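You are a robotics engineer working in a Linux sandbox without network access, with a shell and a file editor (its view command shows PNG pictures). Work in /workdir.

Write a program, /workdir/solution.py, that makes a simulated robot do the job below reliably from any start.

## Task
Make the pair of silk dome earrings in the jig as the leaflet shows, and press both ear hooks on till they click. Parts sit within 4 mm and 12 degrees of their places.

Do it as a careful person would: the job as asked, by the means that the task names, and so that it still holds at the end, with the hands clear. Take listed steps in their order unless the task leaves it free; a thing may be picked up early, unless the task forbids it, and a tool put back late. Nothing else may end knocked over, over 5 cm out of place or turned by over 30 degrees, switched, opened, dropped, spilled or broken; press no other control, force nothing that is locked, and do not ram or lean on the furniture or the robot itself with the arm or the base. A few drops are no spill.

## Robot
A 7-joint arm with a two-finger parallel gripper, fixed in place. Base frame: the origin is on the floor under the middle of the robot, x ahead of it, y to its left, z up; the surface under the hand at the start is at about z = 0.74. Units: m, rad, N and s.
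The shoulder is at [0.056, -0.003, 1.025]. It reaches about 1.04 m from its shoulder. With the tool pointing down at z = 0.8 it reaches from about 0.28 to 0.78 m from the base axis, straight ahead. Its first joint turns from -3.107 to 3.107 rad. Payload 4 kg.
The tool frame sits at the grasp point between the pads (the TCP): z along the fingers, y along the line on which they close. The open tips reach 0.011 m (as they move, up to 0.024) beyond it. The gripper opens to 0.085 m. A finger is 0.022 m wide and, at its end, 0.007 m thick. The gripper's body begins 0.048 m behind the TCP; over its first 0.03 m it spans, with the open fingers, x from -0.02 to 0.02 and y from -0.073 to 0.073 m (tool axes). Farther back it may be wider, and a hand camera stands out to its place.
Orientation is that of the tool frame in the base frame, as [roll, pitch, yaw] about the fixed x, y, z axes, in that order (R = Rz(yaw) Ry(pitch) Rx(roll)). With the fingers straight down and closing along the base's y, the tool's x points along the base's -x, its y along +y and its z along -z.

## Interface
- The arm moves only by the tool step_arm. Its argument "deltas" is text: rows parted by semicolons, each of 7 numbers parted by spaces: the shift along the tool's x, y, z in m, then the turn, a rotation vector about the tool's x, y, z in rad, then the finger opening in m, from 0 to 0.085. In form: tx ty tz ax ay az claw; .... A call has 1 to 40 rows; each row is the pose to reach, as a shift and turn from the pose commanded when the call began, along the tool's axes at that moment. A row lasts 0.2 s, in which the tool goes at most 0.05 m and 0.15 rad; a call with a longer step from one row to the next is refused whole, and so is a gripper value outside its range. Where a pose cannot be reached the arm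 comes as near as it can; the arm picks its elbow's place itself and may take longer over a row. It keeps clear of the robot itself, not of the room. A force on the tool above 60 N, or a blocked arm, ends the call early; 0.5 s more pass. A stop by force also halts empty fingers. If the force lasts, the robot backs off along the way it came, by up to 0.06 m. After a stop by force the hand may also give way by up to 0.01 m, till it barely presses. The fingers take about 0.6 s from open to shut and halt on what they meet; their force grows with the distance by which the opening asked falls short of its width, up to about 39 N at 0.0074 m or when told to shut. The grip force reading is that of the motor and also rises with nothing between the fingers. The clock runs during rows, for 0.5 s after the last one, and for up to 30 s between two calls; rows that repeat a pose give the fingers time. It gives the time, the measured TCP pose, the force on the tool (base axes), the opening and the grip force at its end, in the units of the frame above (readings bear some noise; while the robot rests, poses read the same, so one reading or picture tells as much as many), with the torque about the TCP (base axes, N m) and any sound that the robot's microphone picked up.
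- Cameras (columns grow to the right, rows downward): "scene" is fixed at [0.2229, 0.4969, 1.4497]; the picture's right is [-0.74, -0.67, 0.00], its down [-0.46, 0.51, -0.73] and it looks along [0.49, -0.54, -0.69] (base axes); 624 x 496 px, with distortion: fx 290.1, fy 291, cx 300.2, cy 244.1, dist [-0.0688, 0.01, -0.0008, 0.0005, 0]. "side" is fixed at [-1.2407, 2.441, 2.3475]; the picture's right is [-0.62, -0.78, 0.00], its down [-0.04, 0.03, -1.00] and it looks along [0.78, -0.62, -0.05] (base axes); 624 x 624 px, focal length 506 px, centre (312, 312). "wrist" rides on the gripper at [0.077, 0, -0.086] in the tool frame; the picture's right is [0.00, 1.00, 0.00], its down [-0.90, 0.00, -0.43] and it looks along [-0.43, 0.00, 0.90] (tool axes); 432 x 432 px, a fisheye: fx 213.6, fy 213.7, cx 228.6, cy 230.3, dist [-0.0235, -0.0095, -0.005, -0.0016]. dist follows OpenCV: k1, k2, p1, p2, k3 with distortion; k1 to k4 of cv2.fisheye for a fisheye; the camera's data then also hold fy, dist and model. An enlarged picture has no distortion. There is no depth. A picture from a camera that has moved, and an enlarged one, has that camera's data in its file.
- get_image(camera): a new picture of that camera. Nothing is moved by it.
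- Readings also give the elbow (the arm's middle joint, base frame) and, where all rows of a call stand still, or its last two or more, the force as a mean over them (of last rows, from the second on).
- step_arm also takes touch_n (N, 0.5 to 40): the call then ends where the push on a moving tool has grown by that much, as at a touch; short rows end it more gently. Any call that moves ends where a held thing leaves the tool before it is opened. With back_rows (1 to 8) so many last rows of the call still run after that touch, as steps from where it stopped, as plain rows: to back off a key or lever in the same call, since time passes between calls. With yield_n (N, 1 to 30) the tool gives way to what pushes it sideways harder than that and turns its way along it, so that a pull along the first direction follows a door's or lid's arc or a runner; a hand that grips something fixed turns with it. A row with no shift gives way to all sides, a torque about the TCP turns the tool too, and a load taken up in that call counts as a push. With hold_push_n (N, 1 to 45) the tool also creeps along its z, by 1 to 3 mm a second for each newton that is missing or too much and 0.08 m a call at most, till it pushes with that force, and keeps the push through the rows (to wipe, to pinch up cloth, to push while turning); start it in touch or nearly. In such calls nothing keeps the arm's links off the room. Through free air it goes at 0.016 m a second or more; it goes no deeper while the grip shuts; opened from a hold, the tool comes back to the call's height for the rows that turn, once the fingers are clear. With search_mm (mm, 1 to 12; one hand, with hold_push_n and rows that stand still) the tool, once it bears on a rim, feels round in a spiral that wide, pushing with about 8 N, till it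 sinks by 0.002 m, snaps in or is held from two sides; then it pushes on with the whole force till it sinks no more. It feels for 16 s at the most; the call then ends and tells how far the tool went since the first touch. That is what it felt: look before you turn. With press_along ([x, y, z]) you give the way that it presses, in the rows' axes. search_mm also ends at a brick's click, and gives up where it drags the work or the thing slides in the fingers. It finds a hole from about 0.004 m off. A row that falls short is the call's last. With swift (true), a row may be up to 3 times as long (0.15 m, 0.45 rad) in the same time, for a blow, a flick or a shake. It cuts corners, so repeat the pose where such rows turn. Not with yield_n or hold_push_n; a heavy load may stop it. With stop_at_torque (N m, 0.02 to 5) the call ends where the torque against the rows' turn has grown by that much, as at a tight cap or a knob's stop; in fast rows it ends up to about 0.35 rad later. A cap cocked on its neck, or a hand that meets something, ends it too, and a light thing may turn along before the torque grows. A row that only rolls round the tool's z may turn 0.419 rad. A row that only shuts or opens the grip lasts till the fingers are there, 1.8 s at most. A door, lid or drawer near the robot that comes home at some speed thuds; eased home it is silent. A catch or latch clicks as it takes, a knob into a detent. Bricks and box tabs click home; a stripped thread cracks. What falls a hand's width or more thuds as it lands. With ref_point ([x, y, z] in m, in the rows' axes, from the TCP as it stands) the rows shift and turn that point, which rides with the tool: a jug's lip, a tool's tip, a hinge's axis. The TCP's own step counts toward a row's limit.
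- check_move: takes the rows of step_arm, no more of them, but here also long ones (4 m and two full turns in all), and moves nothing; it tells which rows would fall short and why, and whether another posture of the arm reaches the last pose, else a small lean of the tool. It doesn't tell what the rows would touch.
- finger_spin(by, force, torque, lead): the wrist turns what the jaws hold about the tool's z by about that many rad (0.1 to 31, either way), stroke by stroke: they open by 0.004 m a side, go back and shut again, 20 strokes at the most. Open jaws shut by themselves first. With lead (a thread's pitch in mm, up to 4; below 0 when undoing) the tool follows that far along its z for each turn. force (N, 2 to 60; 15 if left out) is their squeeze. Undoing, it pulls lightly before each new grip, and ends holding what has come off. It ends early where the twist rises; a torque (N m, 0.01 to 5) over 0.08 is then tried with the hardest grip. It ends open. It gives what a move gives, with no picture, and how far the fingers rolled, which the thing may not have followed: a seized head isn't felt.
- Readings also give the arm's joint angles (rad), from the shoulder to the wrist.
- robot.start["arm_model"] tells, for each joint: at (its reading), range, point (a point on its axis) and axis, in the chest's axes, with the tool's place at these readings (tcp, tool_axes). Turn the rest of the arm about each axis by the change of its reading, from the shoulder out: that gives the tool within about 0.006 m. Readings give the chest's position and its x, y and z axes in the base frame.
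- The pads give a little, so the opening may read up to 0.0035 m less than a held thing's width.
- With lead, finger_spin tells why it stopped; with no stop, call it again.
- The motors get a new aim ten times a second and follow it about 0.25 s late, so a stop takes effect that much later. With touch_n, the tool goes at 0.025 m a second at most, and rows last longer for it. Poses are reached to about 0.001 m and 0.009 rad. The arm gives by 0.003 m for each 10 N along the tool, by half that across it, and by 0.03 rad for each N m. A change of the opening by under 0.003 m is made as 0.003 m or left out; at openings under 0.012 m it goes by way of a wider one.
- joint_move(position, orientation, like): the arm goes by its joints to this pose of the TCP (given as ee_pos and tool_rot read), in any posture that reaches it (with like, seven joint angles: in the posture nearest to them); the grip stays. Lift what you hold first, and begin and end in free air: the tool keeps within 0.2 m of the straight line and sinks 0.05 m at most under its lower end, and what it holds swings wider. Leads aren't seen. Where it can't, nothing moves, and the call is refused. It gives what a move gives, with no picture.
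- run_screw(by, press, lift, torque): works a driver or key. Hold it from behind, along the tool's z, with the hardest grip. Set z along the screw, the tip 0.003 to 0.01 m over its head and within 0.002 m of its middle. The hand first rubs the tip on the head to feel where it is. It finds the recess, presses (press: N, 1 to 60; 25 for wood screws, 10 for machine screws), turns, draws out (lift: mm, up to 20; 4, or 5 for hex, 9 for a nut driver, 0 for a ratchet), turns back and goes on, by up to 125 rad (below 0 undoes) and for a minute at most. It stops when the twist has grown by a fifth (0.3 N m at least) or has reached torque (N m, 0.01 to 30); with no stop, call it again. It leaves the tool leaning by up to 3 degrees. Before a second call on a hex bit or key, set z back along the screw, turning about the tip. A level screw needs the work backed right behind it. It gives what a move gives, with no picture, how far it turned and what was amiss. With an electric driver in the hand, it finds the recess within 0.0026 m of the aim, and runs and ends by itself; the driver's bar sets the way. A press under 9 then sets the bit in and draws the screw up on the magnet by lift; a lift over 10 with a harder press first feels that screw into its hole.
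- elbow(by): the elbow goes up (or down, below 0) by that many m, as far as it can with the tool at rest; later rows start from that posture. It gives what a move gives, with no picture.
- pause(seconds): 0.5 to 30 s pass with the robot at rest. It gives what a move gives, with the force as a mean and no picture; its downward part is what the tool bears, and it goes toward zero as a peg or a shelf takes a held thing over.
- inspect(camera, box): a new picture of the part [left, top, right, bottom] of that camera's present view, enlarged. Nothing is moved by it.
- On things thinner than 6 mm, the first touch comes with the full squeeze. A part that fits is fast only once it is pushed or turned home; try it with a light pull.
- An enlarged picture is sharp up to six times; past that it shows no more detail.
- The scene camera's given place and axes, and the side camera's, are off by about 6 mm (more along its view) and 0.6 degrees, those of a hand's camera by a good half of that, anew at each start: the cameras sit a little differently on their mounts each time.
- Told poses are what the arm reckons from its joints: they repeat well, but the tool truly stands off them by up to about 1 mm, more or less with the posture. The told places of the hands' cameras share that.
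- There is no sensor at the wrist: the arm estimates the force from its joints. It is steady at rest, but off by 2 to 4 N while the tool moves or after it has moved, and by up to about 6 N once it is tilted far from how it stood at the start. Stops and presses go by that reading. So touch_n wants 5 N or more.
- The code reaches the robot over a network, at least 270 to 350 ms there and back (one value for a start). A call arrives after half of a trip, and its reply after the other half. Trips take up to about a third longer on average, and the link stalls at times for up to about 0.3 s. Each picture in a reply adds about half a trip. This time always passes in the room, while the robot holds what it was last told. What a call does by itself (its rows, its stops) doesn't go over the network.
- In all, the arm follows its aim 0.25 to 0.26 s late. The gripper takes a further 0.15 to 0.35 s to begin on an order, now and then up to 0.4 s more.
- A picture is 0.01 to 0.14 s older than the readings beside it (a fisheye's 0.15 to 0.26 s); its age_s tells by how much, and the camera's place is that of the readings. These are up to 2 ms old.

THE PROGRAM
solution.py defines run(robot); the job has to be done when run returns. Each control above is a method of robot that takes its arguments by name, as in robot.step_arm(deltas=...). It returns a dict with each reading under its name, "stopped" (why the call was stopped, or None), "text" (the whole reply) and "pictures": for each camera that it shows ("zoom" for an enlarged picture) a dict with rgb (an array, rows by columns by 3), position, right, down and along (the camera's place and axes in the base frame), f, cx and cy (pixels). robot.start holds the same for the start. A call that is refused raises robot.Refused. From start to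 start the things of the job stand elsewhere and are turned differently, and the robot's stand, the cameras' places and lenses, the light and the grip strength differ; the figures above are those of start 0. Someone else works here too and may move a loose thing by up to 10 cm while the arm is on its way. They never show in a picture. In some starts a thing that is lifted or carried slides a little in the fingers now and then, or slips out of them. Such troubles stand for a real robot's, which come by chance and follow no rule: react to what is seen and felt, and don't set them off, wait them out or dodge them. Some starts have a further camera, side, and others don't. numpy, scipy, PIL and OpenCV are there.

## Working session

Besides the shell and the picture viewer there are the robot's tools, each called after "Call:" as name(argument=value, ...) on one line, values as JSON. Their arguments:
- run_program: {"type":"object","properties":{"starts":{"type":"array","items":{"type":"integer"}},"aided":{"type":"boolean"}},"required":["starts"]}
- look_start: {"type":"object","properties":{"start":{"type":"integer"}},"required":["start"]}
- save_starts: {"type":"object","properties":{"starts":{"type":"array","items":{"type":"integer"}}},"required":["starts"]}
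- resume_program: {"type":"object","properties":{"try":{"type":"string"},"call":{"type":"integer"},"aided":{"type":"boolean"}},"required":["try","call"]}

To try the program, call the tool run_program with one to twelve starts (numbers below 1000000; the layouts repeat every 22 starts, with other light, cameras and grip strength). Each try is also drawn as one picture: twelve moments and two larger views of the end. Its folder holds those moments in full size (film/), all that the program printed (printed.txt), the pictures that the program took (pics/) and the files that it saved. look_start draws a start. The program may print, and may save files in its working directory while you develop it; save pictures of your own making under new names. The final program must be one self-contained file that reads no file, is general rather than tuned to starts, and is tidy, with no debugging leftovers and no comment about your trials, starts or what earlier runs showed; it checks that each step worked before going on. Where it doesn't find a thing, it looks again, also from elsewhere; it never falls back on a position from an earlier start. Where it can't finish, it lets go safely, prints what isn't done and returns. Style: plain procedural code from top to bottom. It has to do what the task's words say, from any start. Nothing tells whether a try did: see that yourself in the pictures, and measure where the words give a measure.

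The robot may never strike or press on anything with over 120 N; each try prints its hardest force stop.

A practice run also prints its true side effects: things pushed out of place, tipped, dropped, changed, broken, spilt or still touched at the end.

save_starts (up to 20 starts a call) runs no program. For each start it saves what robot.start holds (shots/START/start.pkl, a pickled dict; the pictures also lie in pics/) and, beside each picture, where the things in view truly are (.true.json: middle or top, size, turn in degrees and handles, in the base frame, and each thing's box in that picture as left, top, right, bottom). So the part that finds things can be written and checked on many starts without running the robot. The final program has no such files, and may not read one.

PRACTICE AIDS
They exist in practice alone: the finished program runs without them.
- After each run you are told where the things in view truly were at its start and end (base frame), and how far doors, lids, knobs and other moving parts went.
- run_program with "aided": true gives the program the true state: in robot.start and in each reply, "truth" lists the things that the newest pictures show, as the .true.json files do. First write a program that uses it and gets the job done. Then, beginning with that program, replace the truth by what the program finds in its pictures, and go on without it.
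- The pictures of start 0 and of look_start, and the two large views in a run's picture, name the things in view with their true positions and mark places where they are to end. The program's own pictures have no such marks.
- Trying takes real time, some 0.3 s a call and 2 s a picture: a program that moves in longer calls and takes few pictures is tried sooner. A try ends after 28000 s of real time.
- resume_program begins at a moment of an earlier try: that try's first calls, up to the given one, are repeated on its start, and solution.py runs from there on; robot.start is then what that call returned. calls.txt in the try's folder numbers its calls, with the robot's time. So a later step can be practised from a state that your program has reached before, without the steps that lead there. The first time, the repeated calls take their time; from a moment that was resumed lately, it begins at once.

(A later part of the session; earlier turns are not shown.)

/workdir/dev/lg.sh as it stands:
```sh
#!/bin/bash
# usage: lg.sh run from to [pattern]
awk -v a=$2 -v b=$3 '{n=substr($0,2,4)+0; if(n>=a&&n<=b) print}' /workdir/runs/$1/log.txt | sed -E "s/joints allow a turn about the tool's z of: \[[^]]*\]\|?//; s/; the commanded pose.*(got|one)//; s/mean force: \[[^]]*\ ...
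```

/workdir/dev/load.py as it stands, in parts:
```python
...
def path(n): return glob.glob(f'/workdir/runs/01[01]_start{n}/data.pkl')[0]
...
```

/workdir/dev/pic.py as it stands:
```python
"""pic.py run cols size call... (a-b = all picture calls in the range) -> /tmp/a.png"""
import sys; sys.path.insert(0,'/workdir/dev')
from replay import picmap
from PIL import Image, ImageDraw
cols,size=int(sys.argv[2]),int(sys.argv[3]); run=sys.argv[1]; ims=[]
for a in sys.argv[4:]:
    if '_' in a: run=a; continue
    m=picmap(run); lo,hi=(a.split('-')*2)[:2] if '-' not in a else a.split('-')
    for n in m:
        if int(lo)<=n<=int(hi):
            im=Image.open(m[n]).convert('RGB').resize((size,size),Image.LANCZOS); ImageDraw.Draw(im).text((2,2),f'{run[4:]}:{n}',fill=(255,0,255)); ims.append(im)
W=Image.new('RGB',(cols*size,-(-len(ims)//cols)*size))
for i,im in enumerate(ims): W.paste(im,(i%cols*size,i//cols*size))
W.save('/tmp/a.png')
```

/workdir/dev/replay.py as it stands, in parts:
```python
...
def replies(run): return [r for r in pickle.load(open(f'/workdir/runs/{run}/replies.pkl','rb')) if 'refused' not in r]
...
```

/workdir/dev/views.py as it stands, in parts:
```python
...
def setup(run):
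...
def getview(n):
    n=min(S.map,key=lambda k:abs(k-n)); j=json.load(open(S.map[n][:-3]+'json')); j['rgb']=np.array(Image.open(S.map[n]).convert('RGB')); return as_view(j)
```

```bash
cd /workdir; W=230 dev/lg.sh 017_start32 186 320 | grep -v survey; python dev/pic.py 017_start32 4 400 186-198 280-292
```

```text
186 fetch(dome, st0[1])
190 look_at -> dome(537.0,-85.8,771.2) tilt177.2 ax178 x-84 m0.79 err(-0.5,0.2,0.1) Ttilt180 Tyaw-178.0 table 0.7399 clutter 0 
190 plan_grasp -> None  
190 plan_grasp -> grasp p(543.7,-97.6,779.3) lean46 side-63 held(-3.5,-0.0,15.4) slant135 cost11.90  cpu3.6
195 * step_arm {'touch_n': 7} (546.2,-102.3,784.4) F [-1.0, -0.2, 0.0] w45.2 
196 * step_arm {'touch_n': 7} (543.2,-98.6,778.8) F [0.2, 0.6, -0.9] w45.2 
198 !! take_hold: Setback the fingers did not close on the dome
198 back_off()
212 fetch(dome, st0[1])
216 look_at -> dome(536.3,-85.9,771.3) tilt177.2 ax-177 x49 m0.79 err(-0.2,0.1,0.2) Ttilt180 Tyaw-177.0 table 0.7399 clutter 0 
216 plan_grasp -> None  
216 plan_grasp -> grasp p(544.0,-97.1,779.4) lean46 side-58 held(-3.5,-0.0,15.4) slant135 cost11.90  cpu4.1
221 * step_arm {'touch_n': 7} (546.4,-102.4,784.2) F [0.6, 0.9, 0.8] w44.7 
222 * step_arm {'touch_n': 7} (543.9,-98.0,778.8) F [1.4, -1.4, 1.1] w44.7 
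223 => take_hold -> None (-3.5,-0.0,15.9) slant134.6 m0.00 w30.4 room dome(536.0,-86.7,770.8) tilt177.2 ax-177 x49 err(-0.5,-0.7,-0.3) Ttilt179 Tyaw-177.0 
224 measure_grip() -> None (-3.4,-2.2,16.0) slant134.0 m0.59 w30.4 room dome(538.2,-84.9,770.6) tilt177.4 ax-165 x49 err(1.8,1.0,-0.6) Ttilt179 Tyaw-177.0 
227 lay_out(fn)
227 set_down((444.1,55.6,739.9), M)
229 * step_arm {'touch_n': 6} (440.7,77.5,766.0) F [-0.3, 0.9, 0.6] w30.4 stopped in row 10: TOUCH
231 => set_down -> dome(443.3,64.0,756.9) tilt65.7 ax-86 x-3 err(-0.9,29.8,11.0) Ttilt180 Tyaw-105.0  
235 look_at -> None table 0.7399 clutter 0 
239 look_at -> dome(699.8,-180.3,751.5) tilt0.5 ax-39 x-8 m0.93 err(-0.2,0.7,0.7) Ttilt0 Tyaw167.0 table 0.7404 clutter 0 
239 plan_grasp -> grasp p(699.9,-180.4,775.5) lean0 side-54 held(-0.0,0.0,24.0) slant-0 cost0.09  
244 * step_arm {'touch_n': 7} (699.6,-180.6,783.0) F [-1.6, -0.3, 0.9] w45.2 
245 * step_arm {'touch_n': 7} (699.5,-180.7,775.1) F [-1.0, 0.2, 1.8] w45.2 
246 => take_hold -> None (0.2,0.0,23.8) slant-0.0 m0.00 w30.4 room dome(699.9,-180.0,751.5) tilt0.5 ax-30 x-8 err(-0.0,-0.1,-1.3) Ttilt2 Tyaw168.0 
247 measure_grip() -> None (-0.1,1.3,23.8) slant0.2 m0.57 w30.4 room dome(698.6,-179.5,751.5) tilt0.8 ax-29 x-8 err(-1.3,0.4,-1.4) Ttilt2 Tyaw168.0 
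250 put_on(st0[1])
254 measure_pin(st0[1], [2]) -> True pin(444.6,-144.5,751.7) tilt0.1 ax71 x60 m0.94 err(-0.4,0.6,-0.3) Ttilt0 Tyaw163.0 
256 look_in_hand() -> 0.0003 (-0.4,1.2,23.6) slant1.5 m0.55 w30.4 room dome(444.9,-143.7,829.0) tilt1.1 ax-29 x17 err(-0.9,0.2,-0.9) Ttilt3 Tyaw-167.0 
259 * step_arm {'touch_n': 7} (445.1,-143.8,788.3) F [-0.4, 1.6, 4.6] w30.4 
261 review(st0[1])
265 seen_on_pin([2], st0[1], dome) -> dome(445.1,-144.6,765.0) tilt2.6 ax167 x71 m0.92 err(-0.3,0.5,0.1) Ttilt3 Tyaw-167.0  
265 => review -> None dome(445.1,-144.6,765.0) tilt2.6 ax167 x71 m0.92 err(-0.3,0.5,0.1) Ttilt3 Tyaw-167.0 rise 0.2 
265 fetch(dome, st1[1])
282 look_at -> dome(444.6,25.4,760.3) tilt176.9 ax-179 x-65 m0.78 err(-1.0,0.3,0.1) Ttilt180 Tyaw-105.0 table 0.7399 clutter 0 
282 plan_grasp -> None  
282 plan_grasp -> grasp p(451.5,37.2,768.3) lean47 side62 held(-3.5,-0.0,15.4) slant135 cost11.92  cpu5.7
287 * step_arm {'touch_n': 7} (453.5,42.7,772.7) F [-0.3, 1.5, 1.5] w45.2 
288 * step_arm {'touch_n': 7} (449.9,37.8,767.9) F [0.3, -0.3, 2.5] w45.2 
289 => take_hold -> None (-3.3,-0.0,15.2) slant134.8 m0.00 w30.4 room dome(443.2,26.3,760.1) tilt177.0 ax-177 x-65 err(-0.3,0.3,-0.0) Ttilt180 Tyaw-103.0 
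291 !! measure_grip: Setback the dome is not seen in the fingers
291 back_off()
305 fetch(dome, st1[1])
309 look_at -> dome(442.7,26.0,760.1) tilt176.9 ax180 x-85 m0.80 err(-0.9,0.0,-0.0) Ttilt180 Tyaw-103.0 table 0.7397 clutter 0 
309 plan_grasp -> None  
309 plan_grasp -> grasp p(449.9,37.6,768.2) lean47 side61 held(-3.5,0.0,15.4) slant135 cost11.91  cpu6.0
314 * step_arm {'touch_n': 7} (453.2,42.8,773.0) F [-0.5, 0.1, 2.4] w45.2 
315 * step_arm {'touch_n': 7} (449.6,37.8,768.6) F [-1.5, 0.2, 5.1] w45.2 
316 => take_hold -> None (-3.0,-0.0,15.9) slant135.0 m0.00 w30.4 room dome(442.2,26.4,760.0) tilt176.6 ax177 x-85 err(-0.4,0.4,-0.1) Ttilt179 Tyaw-105.0 
318 !! measure_grip: Setback the dome is not seen in the fingers
318 back_off()
```

View /tmp/a.png

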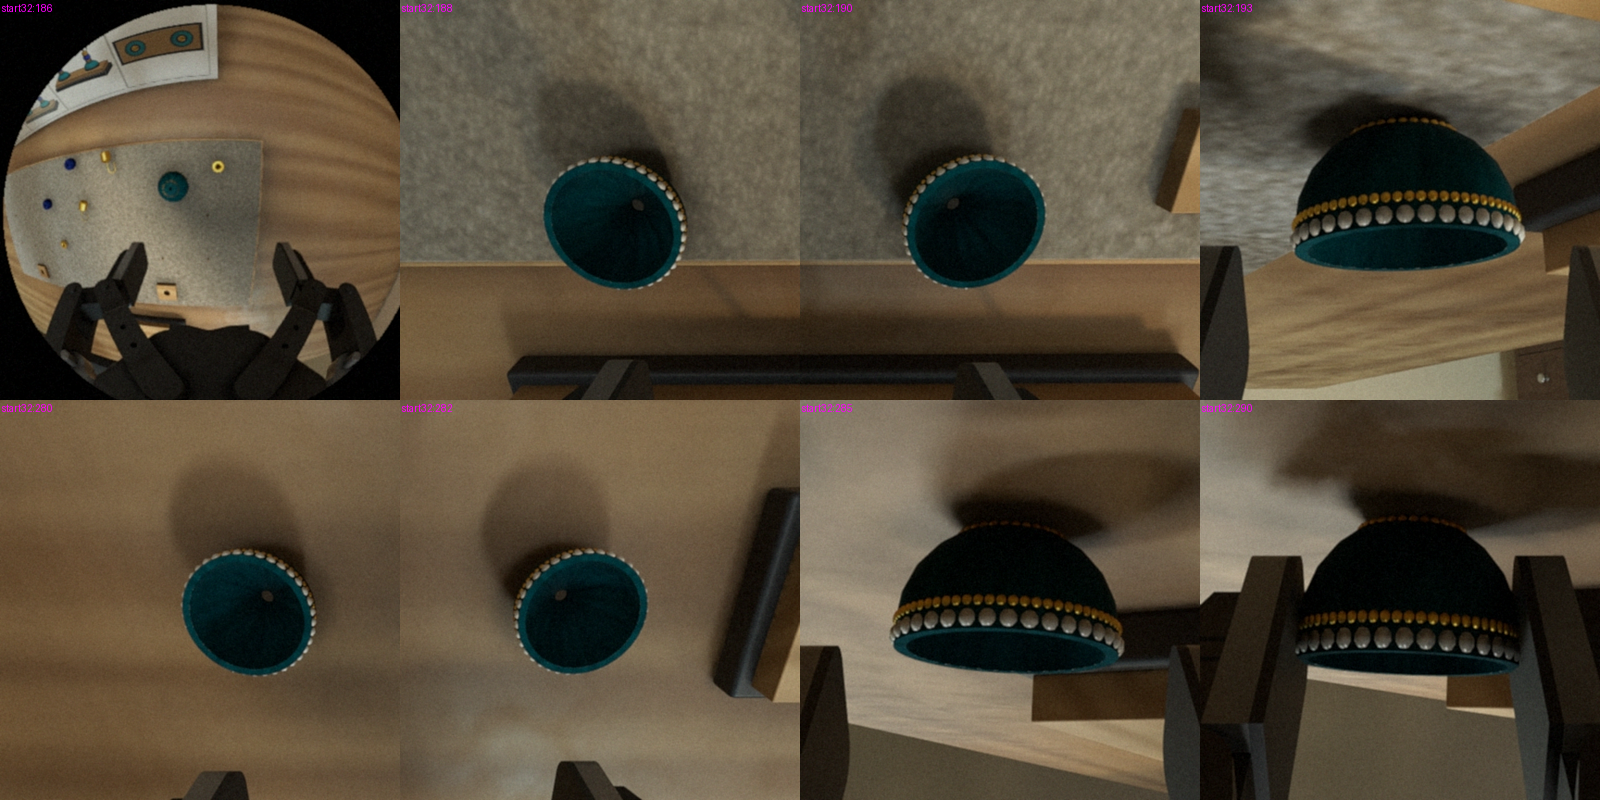

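```bash
cd /workdir; python - <<'E'
import sys; sys.path.insert(0,'dev')
from views import *
setup('017_start32')
for n in (193,285,290):
    v=getview(n); h,w=v.rgb.shape[:2]
    print(n,v.rgb.shape,[np.round(v.rgb[int(h*y)-4:int(h*y)+4,w//2-20:w//2+20].mean((0,1)),1).tolist() for y in (.1,.25,.33,.38,.43,.47,.66)], np.median(v.rgb,axis=(0,1)))
E
for s in 22 23 24 25 27 28 30 31 33; do echo == $s; W=170 dev/lg.sh 017_start$s 0 2000 'set_down -> dome|look_at -> dome.*Ttilt[0-9]{2,3}|INJECT drop dome'; done
```

```text
193 (432, 432, 3) [[138.89999389648438, 133.39999389648438, 116.80000305175781], [63.79999923706055, 58.599998474121094, 48.400001525878906], [1.7999999523162842, 9.199999809265137, 7.800000190734863], [1.100000023841858, 11.100000381469727, 9.5], [0.8999999761581421, 13.100000381469727, 11.0], [5.300000190734863, 14.0, 10.100000381469727], [1.100000023841858, 18.600000381469727, 19.100000381469727]] [100.  86.  64.]
285 (432, 432, 3) [[104.80000305175781, 86.19999694824219, 64.30000305175781], [24.799999237060547, 16.100000381469727, 6.800000190734863], [1.7999999523162842, 3.0999999046325684, 2.299999952316284], [1.0, 3.5, 2.299999952316284], [0.800000011920929, 4.599999904632568, 3.200000047683716], [0.800000011920929, 6.0, 4.300000190734863], [1.0, 11.800000190734863, 12.5]] [84. 73. 54.]
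290 (432, 432, 3) [[58.599998474121094, 43.599998474121094, 26.899999618530273], [14.0, 8.699999809265137, 2.9000000953674316], [1.0, 2.5999999046325684, 1.899999976158142], [1.2999999523162842, 3.200000047683716, 2.799999952316284], [1.0, 3.5999999046325684, 2.9000000953674316], [1.100000023841858, 4.699999809265137, 3.299999952316284], [1.2000000476837158, 9.199999809265137, 9.899999618530273]] [52. 41. 27.]
== 22
145 INJECT drop dome (512.1,-29.8,839.1)
193 look_at -> dome(545.9,-54.7,758.3) tilt125.5 ax-168 x-2 m0.81 err(-0.1,-0.5,-0.6) Ttilt123 Tyaw-49.0 table 0.7392 clutter 0 
208 => set_down -> dome(467.4,-156.4,758.6) tilt47.2 ax-117 x-109 err(-7.1,-17.0,15.5) Ttilt0 Tyaw-57.0  
== 23
275 INJECT drop dome (618.4,64.8,839.7)
323 look_at -> dome(620.7,51.1,771.8) tilt177.7 ax-178 x-80 m0.83 err(0.3,0.1,0.7) Ttilt180 Tyaw-135.0 table 0.7404 clutter 0 
338 => set_down -> dome(443.3,153.5,757.0) tilt70.4 ax-72 x125 err(-5.7,27.4,10.4) Ttilt180 Tyaw-162.0  
407 look_at -> dome(452.6,116.6,760.5) tilt178.0 ax-175 x179 m0.87 err(0.2,-0.4,0.3) Ttilt180 Tyaw-162.0 table 0.7401 clutter 0 
422 => set_down -> dome(442.3,153.4,752.2) tilt64.9 ax-70 x-91 err(-7.5,27.8,6.5) Ttilt180 Tyaw122.0  
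443 look_at -> dome(453.4,116.5,760.5) tilt177.9 ax-173 x8 m0.84 err(0.1,-0.6,0.3) Ttilt180 Tyaw122.0 table 0.7401 clutter 0 
467 look_at -> dome(453.9,118.6,760.6) tilt173.0 ax-122 x84 m0.77 err(0.3,-0.4,-0.4) Ttilt174 Tyaw122.0 table 0.7403 clutter 0 cpu1.0
481 => set_down -> dome(439.3,-241.3,756.0) tilt82.9 ax58 x162 err(-11.4,-20.8,7.3) Ttilt180 Tyaw134.0  
510 look_at -> dome(456.8,-211.8,760.5) tilt177.5 ax-173 x178 m0.83 err(0.4,0.1,0.3) Ttilt180 Tyaw134.0 table 0.7401 clutter 0 
542 look_at -> dome(462.5,-222.1,760.2) tilt177.4 ax-178 x-83 m0.83 err(0.1,-0.1,0.0) Ttilt180 Tyaw142.0 table 0.7398 clutter 0 
557 => set_down -> dome(440.9,-222.8,753.3) tilt65.2 ax63 x-73 err(8.1,16.3,7.5) Ttilt0 Tyaw46.0  
581 => set_down -> dome(444.3,-173.9,739.9) tilt0.2 ax50 x13 err(0.3,-0.9,0.1) Ttilt0 Tyaw62.0  
== 24
262 INJECT drop dome (520.0,45.3,840.2)
310 look_at -> dome(496.5,31.6,759.4) tilt128.5 ax-12 x-175 m0.88 err(-0.7,-1.0,0.1) Ttilt128 Tyaw1.0 table 0.7388 clutter 0 
325 => set_down -> dome(443.1,-69.9,750.6) tilt28.4 ax78 x66 err(1.1,8.9,9.5) Ttilt0 Tyaw-116.0  
== 25
139 INJECT drop dome (540.5,-71.8,841.4)
187 look_at -> dome(544.3,-76.7,761.4) tilt171.5 ax-179 x-0 m0.75 err(-0.2,0.3,0.3) Ttilt176 Tyaw-64.0 table 0.7411 clutter 0 
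203 => set_down -> dome(488.7,221.8,758.7) tilt81.6 ax-59 x129 err(-9.2,21.1,10.2) Ttilt180 Tyaw-164.0  
292 look_at -> dome(504.7,314.6,760.6) tilt176.5 ax-173 x-180 m0.78 err(0.1,-0.4,0.4) Ttilt180 Tyaw-164.0 table 0.7402 clutter 0 
307 => set_down -> dome(492.7,143.2,754.8) tilt65.8 ax-81 x-156 err(-1.9,30.1,8.9) Ttilt180 Tyaw175.0  
328 look_at -> dome(496.1,103.5,760.9) tilt177.0 ax-176 x180 m0.81 err(-0.5,-0.5,0.8) Ttilt180 Tyaw175.0 table 0.7405 clutter 0 
343 => set_down -> dome(492.4,142.9,756.8) tilt70.6 ax-87 x-4 err(-5.0,27.3,10.1) Ttilt180 Tyaw17.0  
364 look_at -> dome(498.0,105.7,760.8) tilt176.7 ax-171 x6 m0.77 err(-0.6,-0.4,0.7) Ttilt180 Tyaw17.0 table 0.7404 clutter 0 
380 => set_down -> dome(492.2,142.4,757.7) tilt66.2 ax-83 x177 err(-15.6,32.1,10.8) Ttilt151 Tyaw-124.0  
401 look_at -> dome(510.1,96.0,760.0) tilt152.4 ax108 x-170 m0.74 err(-0.3,-0.6,0.0) Ttilt151 Tyaw-124.0 table 0.7400 clutter 0 
417 => set_down -> dome(495.7,207.3,751.7) tilt51.7 ax109 x-156 err(-5.8,15.9,8.0) Ttilt0 Tyaw152.0  
== 27
140 INJECT drop dome (453.0,-122.3,839.5)
196 look_at -> dome(455.6,-114.9,781.1) tilt126.2 ax-112 x90 m0.75 err(0.5,-0.5,-0.9) Ttilt124 Tyaw-87.0 table 0.7401 clutter 1 cpu1.1
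212 => set_down -> dome(445.5,70.6,746.5) tilt26.2 ax-83 x-97 err(1.1,-5.8,5.6) Ttilt0 Tyaw83.0  
== 28
227 INJECT drop dome (665.3,139.7,840.2)
275 look_at -> dome(648.4,95.9,771.6) tilt176.9 ax177 x-0 m0.75 err(0.9,-0.0,0.5) Ttilt180 Tyaw104.0 table 0.7402 clutter 0 
290 => set_down -> dome(491.8,-140.5,757.3) tilt71.3 ax73 x166 err(-5.4,-24.3,10.5) Ttilt180 Tyaw-101.0  
341 look_at -> dome(500.9,-106.2,760.1) tilt176.8 ax-176 x179 m0.75 err(0.3,0.7,-0.1) Ttilt180 Tyaw-101.0 table 0.7397 clutter 0 
356 => set_down -> dome(490.3,-219.7,756.0) tilt66.1 ax66 x-10 err(-13.8,-25.2,10.1) Ttilt180 Tyaw21.0  
377 look_at -> dome(508.7,-186.0,760.5) tilt177.0 ax-175 x-85 m0.78 err(0.2,-0.1,0.3) Ttilt180 Tyaw21.0 table 0.7401 clutter 0 
392 => set_down -> dome(490.3,294.5,754.2) tilt69.7 ax-54 x64 err(-16.0,22.9,7.8) Ttilt180 Tyaw80.0  
413 look_at -> dome(513.2,264.4,760.3) tilt177.1 ax-176 x85 m0.78 err(0.7,0.4,0.1) Ttilt180 Tyaw80.0 table 0.7399 clutter 0 
428 => set_down -> dome(492.2,-140.9,756.6) tilt70.8 ax80 x128 err(-3.1,-30.4,9.0) Ttilt151 Tyaw-113.0  
449 look_at -> dome(498.7,-96.0,759.9) tilt152.0 ax-98 x85 m0.77 err(1.0,0.3,-0.0) Ttilt151 Tyaw-113.0 table 0.7400 clutter 0 cpu1.3
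464 => set_down -> dome(493.4,-140.5,752.2) tilt50.6 ax81 x78 err(2.5,13.3,8.7) Ttilt0 Tyaw-84.0  
== 30
459 INJECT drop dome (494.3,-24.6,839.8)
== 31
160 INJECT drop dome (611.4,-83.2,839.9)
208 look_at -> dome(607.1,-89.6,771.1) tilt177.0 ax-179 x-84 m0.77 err(0.6,0.3,-0.0) Ttilt180 Tyaw-35.0 table 0.7397 clutter 0 
223 => set_down -> dome(493.4,64.0,756.8) tilt70.3 ax-90 x-95 err(2.3,25.4,10.2) Ttilt180 Tyaw133.0  
286 look_at -> dome(492.2,28.9,760.2) tilt177.0 ax-179 x-85 m0.79 err(0.7,-0.1,0.0) Ttilt180 Tyaw133.0 table 0.7398 clutter 0 
301 => set_down -> dome(493.2,64.7,755.6) tilt65.5 ax-90 x-146 err(-3.8,30.5,9.8) Ttilt180 Tyaw-13.0  
322 look_at -> dome(497.7,25.2,760.4) tilt177.1 ax177 x-83 m0.81 err(0.2,0.3,0.3) Ttilt180 Tyaw-13.0 table 0.7400 clutter 0 
337 => set_down -> dome(494.5,64.5,754.7) tilt65.5 ax-94 x-155 err(0.9,29.3,8.9) Ttilt180 Tyaw-169.0  
358 look_at -> dome(493.7,25.5,759.8) tilt176.6 ax177 x-1 m0.75 err(0.1,-0.4,-0.4) Ttilt180 Tyaw-169.0 table 0.7394 clutter 0 
373 => set_down -> dome(494.2,64.5,755.5) tilt65.0 ax-95 x162 err(-0.6,29.3,9.8) Ttilt180 Tyaw41.0  
394 look_at -> dome(494.4,26.0,760.6) tilt177.5 ax179 x-180 m0.84 err(-0.1,0.0,0.5) Ttilt180 Tyaw41.0 table 0.7402 clutter 0 
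409 => set_down -> dome(490.6,123.8,756.0) tilt65.9 ax-76 x-8 err(-1.2,24.8,9.1) Ttilt151 Tyaw-109.0  
417 look_at -> dome(491.6,94.6,759.4) tilt151.6 ax-63 x87 m0.80 err(-0.3,0.2,-0.5) Ttilt151 Tyaw-109.0 table 0.7394 clutter 0 
432 => set_down -> dome(489.5,162.2,748.2) tilt41.5 ax-63 x-30 err(5.5,-7.8,5.8) Ttilt0 Tyaw161.0  
== 33
225 INJECT drop dome (600.9,94.6,839.9)
273 look_at -> dome(600.5,107.5,770.6) tilt151.6 ax176 x0 m0.78 err(-0.3,-0.2,-0.3) Ttilt151 Tyaw-24.0 table 0.7397 clutter 0 
288 => set_down -> dome(444.1,-82.1,762.1) tilt56.1 ax82 x111 err(-8.7,-25.8,17.7) Ttilt180 Tyaw-148.0  
307 look_at -> dome(454.3,-47.7,759.9) tilt177.7 ax-175 x0 m0.85 err(-0.1,0.2,-0.2) Ttilt180 Tyaw-148.0 table 0.7395 clutter 0 
322 => set_down -> dome(446.1,-83.3,754.7) tilt65.5 ax93 x-26 err(-3.5,-30.1,8.9) Ttilt180 Tyaw-106.0  
373 look_at -> dome(449.5,-44.4,759.8) tilt177.9 ax-174 x-1 m0.85 err(0.1,-0.4,-0.3) Ttilt180 Tyaw-106.0 table 0.7394 clutter 0 
388 => set_down -> dome(445.9,-83.4,753.3) tilt65.6 ax95 x-23 err(4.1,-29.2,7.5) Ttilt180 Tyaw-38.0  
409 look_at -> dome(441.4,-45.1,759.8) tilt177.7 ax177 x163 m0.84 err(-0.0,-0.1,-0.4) Ttilt180 Tyaw-38.0 table 0.7394 clutter 0 
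424 => set_down -> dome(445.0,-82.5,755.8) tilt65.4 ax87 x155 err(-3.5,-27.3,10.1) Ttilt180 Tyaw7.0  
445 look_at -> dome(448.7,-46.2,759.8) tilt177.7 ax177 x-59 m0.84 err(-0.7,-0.2,-0.3) Ttilt180 Tyaw7.0 table 0.7395 clutter 0 
460 => set_down -> dome(448.3,-83.7,754.1) tilt65.2 ax103 x-55 err(-6.7,19.3,8.4) Ttilt0 Tyaw-124.0  
```

```bash
cd /workdir; cat dev/ed.py; for s in 23 30 31 33 22 24 25 27 28; do echo == $s; grep -h '!!\|INJECT' runs/017_start$s/log.txt | sed -E 's/^\[ *([0-9]+) +[0-9.]+\] +/\1 /; s/Setback //' | cut -c1-90 | grep -v 'slipped out\|is not in its place'; done
```

```text
def sub(f,a,b,cnt=1):
    f='/workdir/dev/src/'+f if '/' not in f else f
    s=open(f).read(); assert a in s,(f,a[:70]); open(f,'w').write(s.replace(a,b) if cnt==0 else s.replace(a,b,cnt))
def cut(f,start,end,new):
    f='/workdir/dev/src/'+f if '/' not in f else f
    s=open(f).read(); i=s.index(start); j=s.index(end,i+1) if end else len(s); open(f,'w').write(s[:i]+new+s[j:])
== 23
75 INJECT drop pin (461.3,-45.0,886.7)
275 INJECT drop dome (618.4,64.8,839.7)
449 !! take_hold: the fingers met something beside the dome
492 !! take_hold: the dome is no longer where it was
576 !! put_on: the place for the dome is not to be seen
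795 INJECT drop hook (487.1,-25.5,868.2)
== 30
83 INJECT drop pin (475.0,-45.7,888.5)
220 !! find: no pin is to be seen
246 !! take_hold: the fingers did not close on the pin
302 !! find: no pin is to be seen
340 !! take_hold: the fingers did not close on the pin
459 INJECT drop dome (494.3,-24.6,839.8)
722 INJECT drop hook (466.5,53.9,853.0)
== 31
130 !! take_hold: the dome is no longer where it was
160 INJECT drop dome (611.4,-83.2,839.9)
432 !! fetch: the dome cannot be gripped the right way
561 INJECT drop bead (551.7,-92.9,850.2)
677 INJECT drop hook (598.8,-81.6,852.0)
== 33
79 INJECT drop pin (515.8,103.0,888.0)
195 !! take_hold: the dome is no longer where it was
225 INJECT drop dome (600.9,94.6,839.9)
288 !! look_at: there is no free way
506 INJECT drop spacer (489.6,59.8,865.8)
== 22
145 INJECT drop dome (512.1,-29.8,839.1)
288 INJECT drop spacer (711.0,-96.0,854.7)
495 INJECT drop hook (517.4,72.5,873.6)
591 !! take_hold: the hook is no longer where it was
== 24
79 INJECT drop pin (440.9,60.7,883.4)
262 INJECT drop dome (520.0,45.3,840.2)
402 INJECT drop spacer (488.3,51.2,849.1)
== 25
139 INJECT drop dome (540.5,-71.8,841.4)
463 INJECT drop spacer (629.9,40.0,851.9)
670 INJECT drop hook (519.1,70.5,856.6)
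== 27
140 INJECT drop dome (453.0,-122.3,839.5)
288 INJECT drop spacer (601.1,-108.8,852.4)
404 INJECT drop bead (502.9,-144.5,871.3)
== 28
83 INJECT drop pin (600.5,-109.1,877.0)
227 INJECT drop dome (665.3,139.7,840.2)
573 INJECT drop bead (647.4,182.0,872.7)
```

```bash
cd /workdir; W=200 dev/lg.sh 017_start23 440 610 | grep -v 'survey\|step_arm\|find_hole'; echo; W=200 dev/lg.sh 017_start30 120 400 | grep -v 'survey\|back_off\|find_hole' | head -60; echo;  W=200 dev/lg.sh 017_start33 273 292
```

```text
443 look_at -> dome(453.4,116.5,760.5) tilt177.9 ax-173 x8 m0.84 err(0.1,-0.6,0.3) Ttilt180 Tyaw122.0 table 0.7401 clutter 0 
443 plan_grasp -> None  
443 plan_grasp -> grasp p(466.1,111.3,768.4) lean47 side-23 held(-3.5,0.0,15.4) slant135 cost11.78  cpu7.4
449 !! take_hold: Setback the fingers met something beside the dome
449 back_off()
463 fetch(dome, st1[1])
467 look_at -> dome(453.9,118.6,760.6) tilt173.0 ax-122 x84 m0.77 err(0.3,-0.4,-0.4) Ttilt174 Tyaw122.0 table 0.7403 clutter 0 cpu1.0
467 plan_grasp -> None  
467 plan_grasp -> grasp p(459.7,127.7,770.8) lean37 side58 held(-2.5,0.0,14.6) slant150 cost12.93  cpu3.0
474 => take_hold -> None (-2.0,-0.0,15.8) slant149.9 m0.00 w30.5 room dome(453.4,119.3,760.4) tilt173.0 ax-123 x84 err(-0.3,1.3,0.3) Ttilt177 Tyaw124.0 
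475 measure_grip() -> None (-0.9,0.7,15.7) slant150.8 m0.54 w30.5 room dome(455.5,119.7,759.3) tilt172.1 ax-122 x84 err(1.8,1.5,-0.8) Ttilt177 Tyaw124.0 
477 lay_out(fn)
477 set_down((444.4,-234.1,740.3), M)
481 => set_down -> dome(439.3,-241.3,756.0) tilt82.9 ax58 x162 err(-11.4,-20.8,7.3) Ttilt180 Tyaw134.0  
485 look_at -> None table 0.7403 clutter 0 
489 look_at -> dome(450.4,-13.3,765.1) tilt2.7 ax-48 x13 m0.88 err(0.7,-0.7,0.2) Ttilt3 Tyaw43.0 table 0.7403 clutter 0 
489 plan_grasp -> grasp p(451.2,-14.2,789.0) lean3 side117 held(-0.0,0.0,24.0) slant0 cost0.59  cpu2.6
492 !! take_hold: Setback the dome is no longer where it was
492 back_off()
506 fetch(dome, st1[1])
510 look_at -> dome(456.8,-211.8,760.5) tilt177.5 ax-173 x178 m0.83 err(0.4,0.1,0.3) Ttilt180 Tyaw134.0 table 0.7401 clutter 0 
510 plan_grasp -> None  
510 plan_grasp -> grasp p(465.3,-222.5,768.6) lean46 side-54 held(-3.5,0.0,15.4) slant135 cost11.87  cpu8.5
517 => take_hold -> None (-3.2,-0.0,15.8) slant134.8 m0.00 w30.7 room dome(456.5,-212.7,760.0) tilt177.3 ax-170 x178 err(1.0,-0.8,-0.2) Ttilt179 Tyaw135.0 
518 measure_grip() -> None (-4.3,0.6,15.9) slant134.0 m0.65 w30.7 room dome(455.7,-213.1,760.2) tilt177.6 ax-150 x178 err(0.3,-1.3,0.1) Ttilt179 Tyaw135.0 
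521 lay_out(fn)
521 set_down((444.7,-174.1,740.1), M)
524 !! look_in_hand: Setback the dome slipped out
524 back_off()
538 fetch(dome, st1[1])
542 look_at -> dome(462.5,-222.1,760.2) tilt177.4 ax-178 x-83 m0.83 err(0.1,-0.1,0.0) Ttilt180 Tyaw142.0 table 0.7398 clutter 0 
542 plan_grasp -> None  
542 plan_grasp -> grasp p(470.0,-233.4,768.3) lean46 side-59 held(-3.5,-0.0,15.4) slant135 cost11.89  cpu8.2
549 => take_hold -> None (-3.6,0.0,15.8) slant134.9 m0.00 w30.7 room dome(462.1,-222.6,759.9) tilt177.3 ax-177 x-83 err(0.7,-0.6,-0.2) Ttilt179 Tyaw141.0 
550 measure_grip() -> None (-4.5,-1.1,15.9) slant133.9 m0.63 w30.7 room dome(462.6,-222.0,759.9) tilt177.6 ax-153 x-83 err(1.3,-0.2,-0.2) Ttilt179 Tyaw141.0 
553 lay_out(fn)
553 set_down((444.5,-214.1,739.8), M)
557 => set_down -> dome(440.9,-222.8,753.3) tilt65.2 ax63 x-73 err(8.1,16.3,7.5) Ttilt0 Tyaw46.0  
561 look_at -> dome(437.9,-231.9,740.4) tilt0.1 ax-173 x-1 m0.91 err(0.9,-0.9,0.6) Ttilt0 Tyaw46.0 table 0.7404 clutter 0 
561 plan_grasp -> grasp p(437.8,-231.9,764.4) lean0 side67 held(0.0,-0.0,24.0) slant-0 cost0.30  cpu3.0
568 => take_hold -> None (0.1,0.0,24.5) slant-0.0 m0.00 w30.7 room dome(438.0,-232.2,740.4) tilt0.1 ax-175 x-1 err(-0.1,-0.2,-0.4) Ttilt2 Tyaw47.0 
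569 measure_grip() -> None (-0.4,0.1,24.5) slant0.0 m0.58 w30.7 room dome(439.0,-232.6,740.2) tilt0.1 ax168 x-1 err(1.0,-0.6,-0.7) Ttilt2 Tyaw47.0 
572 put_on(st1[1])
576 measure_pin(st1[1], [2]) -> False pin(445.8,26.0,752.0) tilt0.1 ax178 x33 m0.89 err(-32.3,35.0,0.0) Ttilt0 Tyaw-96.0 
576 => sight_seat -> False  
576 !! put_on: Setback the place for the dome is not to be seen
576 back_off()
577 lay_out()
577 set_down((444.7,-174.1,740.4), M)
581 => set_down -> dome(444.3,-173.9,739.9) tilt0.2 ax50 x13 err(0.3,-0.9,0.1) Ttilt0 Tyaw62.0  
594 review(st1[1])
598 seen_on_pin([2], st1[1], dome) -> None  
598 seen_on_pin([2], st1[1], pin) -> None  
598 locate_jig()
608 => locate_jig -> None jig(472.5,30.6,739.3) tilt0.4 ax93 x99 m0.58 err(0.5,-0.3,-0.2) Ttilt0 Tyaw-81.0 cpu1.3

127 fetch(pin, st0[0])
131 look_at -> pin(549.9,160.0,750.8) tilt0.2 ax-59 x52 m0.91 err(-0.0,-0.1,-0.2) Ttilt0 Tyaw-90.0 table 0.7398 clutter 2 
131 plan_grasp -> grasp p(550.0,159.9,793.9) lean0 side1 held(-0.0,0.0,43.1) slant0 cost0.03  
136 * step_arm {'touch_n': 7} (549.8,160.4,801.4) F [-1.3, 0.2, 1.3] w17.6 
137 * step_arm {'touch_n': 7} (550.7,159.6,793.7) F [-1.0, 1.0, 0.8] w17.6 
138 => take_hold -> None (-0.7,0.0,43.2) slant-0.1 m0.00 w8.0 room pin(550.0,159.9,750.8) tilt0.4 ax-73 x52 err(0.0,-0.3,-0.2) Ttilt0 Tyaw-90.0 
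139 measure_grip() -> None (-1.6,0.2,43.2) slant0.0 m0.81 w8.0 room pin(550.3,160.0,750.7) tilt0.5 ax-69 x52 err(0.4,-0.3,-0.3) Ttilt0 Tyaw-90.0 
142 put_on(st0[0])
148 look_in_hand() -> 0.0001 (-1.5,0.2,43.3) slant-0.1 m0.80 w8.0 room pin(443.6,6.8,774.5) tilt0.5 ax-50 x48 err(-0.3,-0.4,-0.5) Ttilt0 Tyaw-93.0 
151 * step_arm {'touch_n': 12} (445.5,6.1,794.7) F [-4.1, -1.7, 2.9] w8.0 
153 review(st0[0])
157 seen_on_pin([2], st0[0], pin) -> pin(444.1,6.2,751.9) tilt0.3 ax-75 x-12 m0.92 err(0.1,0.0,-0.1) Ttilt0 Tyaw-93.0  
157 => review -> None pin(444.1,6.2,751.9) tilt0.3 ax-75 x-12 m0.92 err(0.1,0.0,-0.1) Ttilt0 Tyaw-93.0 rise 1.2 
157 fetch(pin, st1[0])
161 look_at -> spacer(610.0,-101.0,751.2) tilt0.0 ax0 x0 m0.83 err(-0.0,-0.0,0.2) Ttilt0 Tyaw-78.0 table 0.7402 clutter 1 
165 look_at -> spacer(697.3,2.0,750.9) tilt0.0 ax0 x0 m0.79 err(0.3,0.0,-0.1) Ttilt0 Tyaw-139.0 table 0.7399 clutter 0 
169 look_at -> hook(728.6,153.2,756.5) tilt89.3 ax-84 x5 m0.96 err(0.4,-0.1,-1.0) Ttilt90 Tyaw6.0 table 0.7393 clutter 0 
173 look_at -> hook(777.3,-143.0,745.3) tilt90.0 ax128 x38 m0.86 err(-0.3,-0.3,-1.3) Ttilt90 Tyaw39.0 table 0.7390 clutter 0 
190 look_at -> hook(672.6,222.6,756.4) tilt90.4 ax-93 x-4 m0.94 err(0.2,-1.0,-1.1) Ttilt90 Tyaw-3.0 table 0.7391 clutter 0 
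220 !! find: Setback no pin is to be seen
234 fetch(pin, st1[0])
238 look_at -> pin(474.8,-45.1,743.8) tilt91.1 ax-173 x68 m0.67 err(-1.0,-0.2,-0.8) Ttilt92 Tyaw-84.0 table 0.7389 clutter 1 
238 plan_grasp -> None  
238 plan_grasp -> None  
238 plan_grasp -> grasp p(440.5,-56.2,767.8) lean15 side-173 held(-35.0,-0.0,25.5) slant90 cost5.71  
243 * step_arm {'touch_n': 7} (442.3,-58.3,774.8) F [-0.6, 0.4, 0.3] w16.8 
244 * step_arm {'touch_n': 7} (440.7,-55.2,767.6) F [-1.1, 0.6, -1.0] w16.8 
246 !! take_hold: Setback the fingers did not close on the pin
260 fetch(pin, st1[0])
302 !! find: Setback no pin is to be seen
316 fetch(pin, st1[0])
332 look_at -> pin(475.2,-46.0,744.3) tilt91.5 ax-174 x27 m0.62 err(-0.6,-0.4,-0.5) Ttilt92 Tyaw-84.0 table 0.7392 clutter 1 
332 plan_grasp -> None  
332 plan_grasp -> None  
332 plan_grasp -> grasp p(441.9,-56.1,767.8) lean15 side-174 held(-33.5,0.0,25.2) slant90 cost4.83  
337 * step_arm {'touch_n': 7} (442.7,-58.4,774.2) F [-0.9, 0.2, 0.2] w16.8 
338 * step_arm {'touch_n': 7} (443.4,-56.2,767.8) F [-1.1, 0.5, 0.4] w16.8 
340 !! take_hold: Setback the fingers did not close on the pin
354 fetch(pin, st1[0])
362 look_at -> None table 0.7392 clutter 1 
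378 look_at -> pin(475.1,-42.9,744.1) tilt91.3 ax-173 x61 m0.63 err(-0.6,0.1,-0.6) Ttilt92 Tyaw-85.0 table 0.7391 clutter 1 
378 plan_grasp -> None  
378 plan_grasp -> None  
378 plan_grasp -> None  
378 nudge(pin(475.1,-42.9,744.1) tilt91.3 ax-173 x61 m0.63 err(-0.6,0.1,-0.6) Ttilt92 Tyaw-85.0)
381 * step_arm {'touch_n': 5} (449.0,-48.6,771.5) F [0.0, -0.4, 1.2] w0.0 stopped in row 9: TOUCH
387 look_at -> pin(474.4,-43.1,744.5) tilt93.0 ax-173 x58 m0.70 err(-0.4,0.0,-1.2) Ttilt92 Tyaw-85.0 table 0.7388 clutter 0 
387 plan_grasp -> None  
387 plan_grasp -> None  
387 plan_grasp -> None  
387 nudge(pin(474.4,-43.1,744.5) tilt93.0 ax-173 x58 m0.70 err(-0.4,0.0,-1.2) Ttilt92 Tyaw-85.0)
390 * step_arm {'touch_n': 5} (451.8,-49.4,771.4) F [-1.3, 0.4, 2.8] w0.0 
396 look_at -> pin(474.8,-52.9,744.9) tilt91.9 ax-176 x70 m0.82 err(-0.1,-0.2,-0.2) Ttilt92 Tyaw-79.0 table 0.7396 clutter 0 
396 plan_grasp -> None  
396 plan_grasp -> grasp p(452.8,-54.5,767.1) lean28 side4 held(30.0,0.0,9.2) slant-120 cost2.84  

273 look_at -> dome(600.5,107.5,770.6) tilt151.6 ax176 x0 m0.78 err(-0.3,-0.2,-0.3) Ttilt151 Tyaw-24.0 table 0.7397 clutter 0 
273 plan_grasp -> None  
273 plan_grasp -> grasp p(597.3,98.7,784.5) lean43 side-149 held(3.2,-0.0,16.5) slant120 cost11.60  
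278 * step_arm {'touch_n': 7} (595.0,94.2,790.6) F [0.3, -1.9, 0.7] w44.7 
279 * step_arm {'touch_n': 7} (597.6,98.4,784.0) F [0.4, -1.4, 0.4] w45.2 
280 => take_hold -> None (3.2,0.0,16.5) slant119.7 m0.00 w30.0 room dome(600.7,107.1,770.4) tilt151.6 ax176 x0 err(-0.1,-0.6,-0.6) Ttilt150 Tyaw-23.0 
281 measure_grip() -> None (3.7,-0.1,16.6) slant119.4 m0.57 w30.0 room dome(599.8,106.2,769.9) tilt151.4 ax177 x0 err(-1.1,-1.5,-1.0) Ttilt150 Tyaw-23.0 
284 lay_out(fn)
284 set_down((445.5,-74.5,739.7), M)
286 * step_arm {'touch_n': 6} (436.8,-97.1,765.4) F [1.4, -2.4, 1.0] w30.7 stopped in row 10: TOUCH
288 => set_down -> dome(444.1,-82.1,762.1) tilt56.1 ax82 x111 err(-8.7,-25.8,17.7) Ttilt180 Tyaw-148.0  
288 !! look_at: Setback there is no free way
288 back_off()
290 survey()
```

```bash
cd /workdir; python - <<'E'
import sys; sys.path.insert(0,'dev')
from replay import *
import glob,os
for d in sorted(glob.glob('runs/01[37]_start*')):
    run=os.path.basename(d); R=replies(run); last=None; out=[]
    for n,r in enumerate(R):
        for t in r.get('truth') or []:
            if 'jig' in t['name']:
                c=np.array(t['centre'])
                if last is not None and np.linalg.norm(c-last[1])>0.003: out.append(f"{last[0]}-{n}:{np.round(1000*(c-last[1])).astype(int).tolist()}")
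                last=(n,c)
    print(run,out[-6:])
E
W=200 dev/lg.sh 017_start23 443 452; grep -n "" runs/017_start23/calls.txt | sed -n '1,3p'
```

```text
013_start0 ['50-51:[-1, 0, 24]', '51-52:[-62, 7, -18]', '52-53:[1, 1, -15]']
013_start1 ['50-51:[0, 0, 25]', '51-52:[-80, -9, -20]', '52-53:[1, 1, -15]']
013_start10 ['43-44:[-25, -60, -9]', '81-82:[-1, 1, 25]', '82-83:[-247, 248, -14]', '83-84:[-2, 0, -10]']
013_start11 ['54-55:[1, 0, 25]', '55-56:[-88, 10, -20]', '56-57:[0, -1, -15]']
013_start2 ['54-55:[0, 0, 25]', '55-56:[-72, -15, -20]', '56-57:[-1, -1, -15]']
013_start3 ['50-51:[1, 0, 25]', '51-52:[-62, 6, -18]', '52-53:[0, 1, -16]']
013_start4 ['50-51:[0, 0, 26]', '51-52:[-95, -6, -21]', '52-53:[1, 0, -16]']
013_start5 ['54-55:[0, 0, 25]', '55-56:[-91, 8, -19]', '56-57:[0, -1, -16]']
013_start6 ['54-55:[-1, 0, 25]', '55-56:[-94, 2, -20]', '56-57:[-1, 0, -15]']
013_start7 []
013_start8 ['50-51:[1, 0, 25]', '51-52:[-65, -6, -20]', '52-53:[0, 0, -14]']
013_start9 ['54-55:[0, 1, 24]', '55-56:[-75, 90, -19]', '56-57:[0, 0, -16]']
017_start22 ['54-55:[0, 0, 20]', '55-56:[-62, 7, -14]', '56-57:[0, 0, -15]']
017_start23 ['50-51:[0, 0, 20]', '51-52:[-78, -9, -14]', '52-53:[0, 0, -16]', '444-445:[7, 41, 0]', '490-491:[20, 4, 0]']
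017_start24 ['54-55:[0, -1, 20]', '55-56:[-69, -16, -14]', '56-57:[-1, 0, -17]']
017_start25 ['50-51:[0, 0, 19]', '51-52:[-60, 6, -13]', '52-53:[0, 0, -15]']
017_start26 ['50-51:[-1, 0, 19]', '51-52:[-93, -8, -13]', '52-53:[0, 0, -16]']
017_start27 ['54-55:[0, 0, 20]', '55-56:[-91, 9, -21]', '56-57:[-1, 0, -9]']
017_start28 ['58-59:[0, 1, 20]', '59-60:[-96, 3, -15]', '60-61:[1, 0, -15]']
017_start29 []
017_start30 ['58-59:[0, 0, 20]', '59-60:[-67, -4, -13]', '60-61:[0, -1, -16]']
017_start31 ['54-55:[0, 1, 20]', '55-56:[-75, 90, -13]', '56-57:[0, -1, -17]']
017_start32 ['54-55:[1, -1, 21]', '55-56:[-276, 191, -14]', '56-57:[1, -2, -16]']
017_start33 ['54-55:[0, -1, 20]', '55-56:[-89, 9, -15]', '56-57:[2, -1, -15]']
443 look_at -> dome(453.4,116.5,760.5) tilt177.9 ax-173 x8 m0.84 err(0.1,-0.6,0.3) Ttilt180 Tyaw122.0 table 0.7401 clutter 0 
443 plan_grasp -> None  
443 plan_grasp -> grasp p(466.1,111.3,768.4) lean47 side-23 held(-3.5,0.0,15.4) slant135 cost11.78  cpu7.4
448 * step_arm {'touch_n': 7} (480.9,102.8,785.2) F [3.1, 2.8, 1.3] w45.2 stopped in row 4: TOUCH
449 !! take_hold: Setback the fingers met something beside the dome
449 back_off()
451 survey()
1:1 7.4 s joint_move
2:2 8.6 s step_arm
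3:3 8.9 s get_image
```

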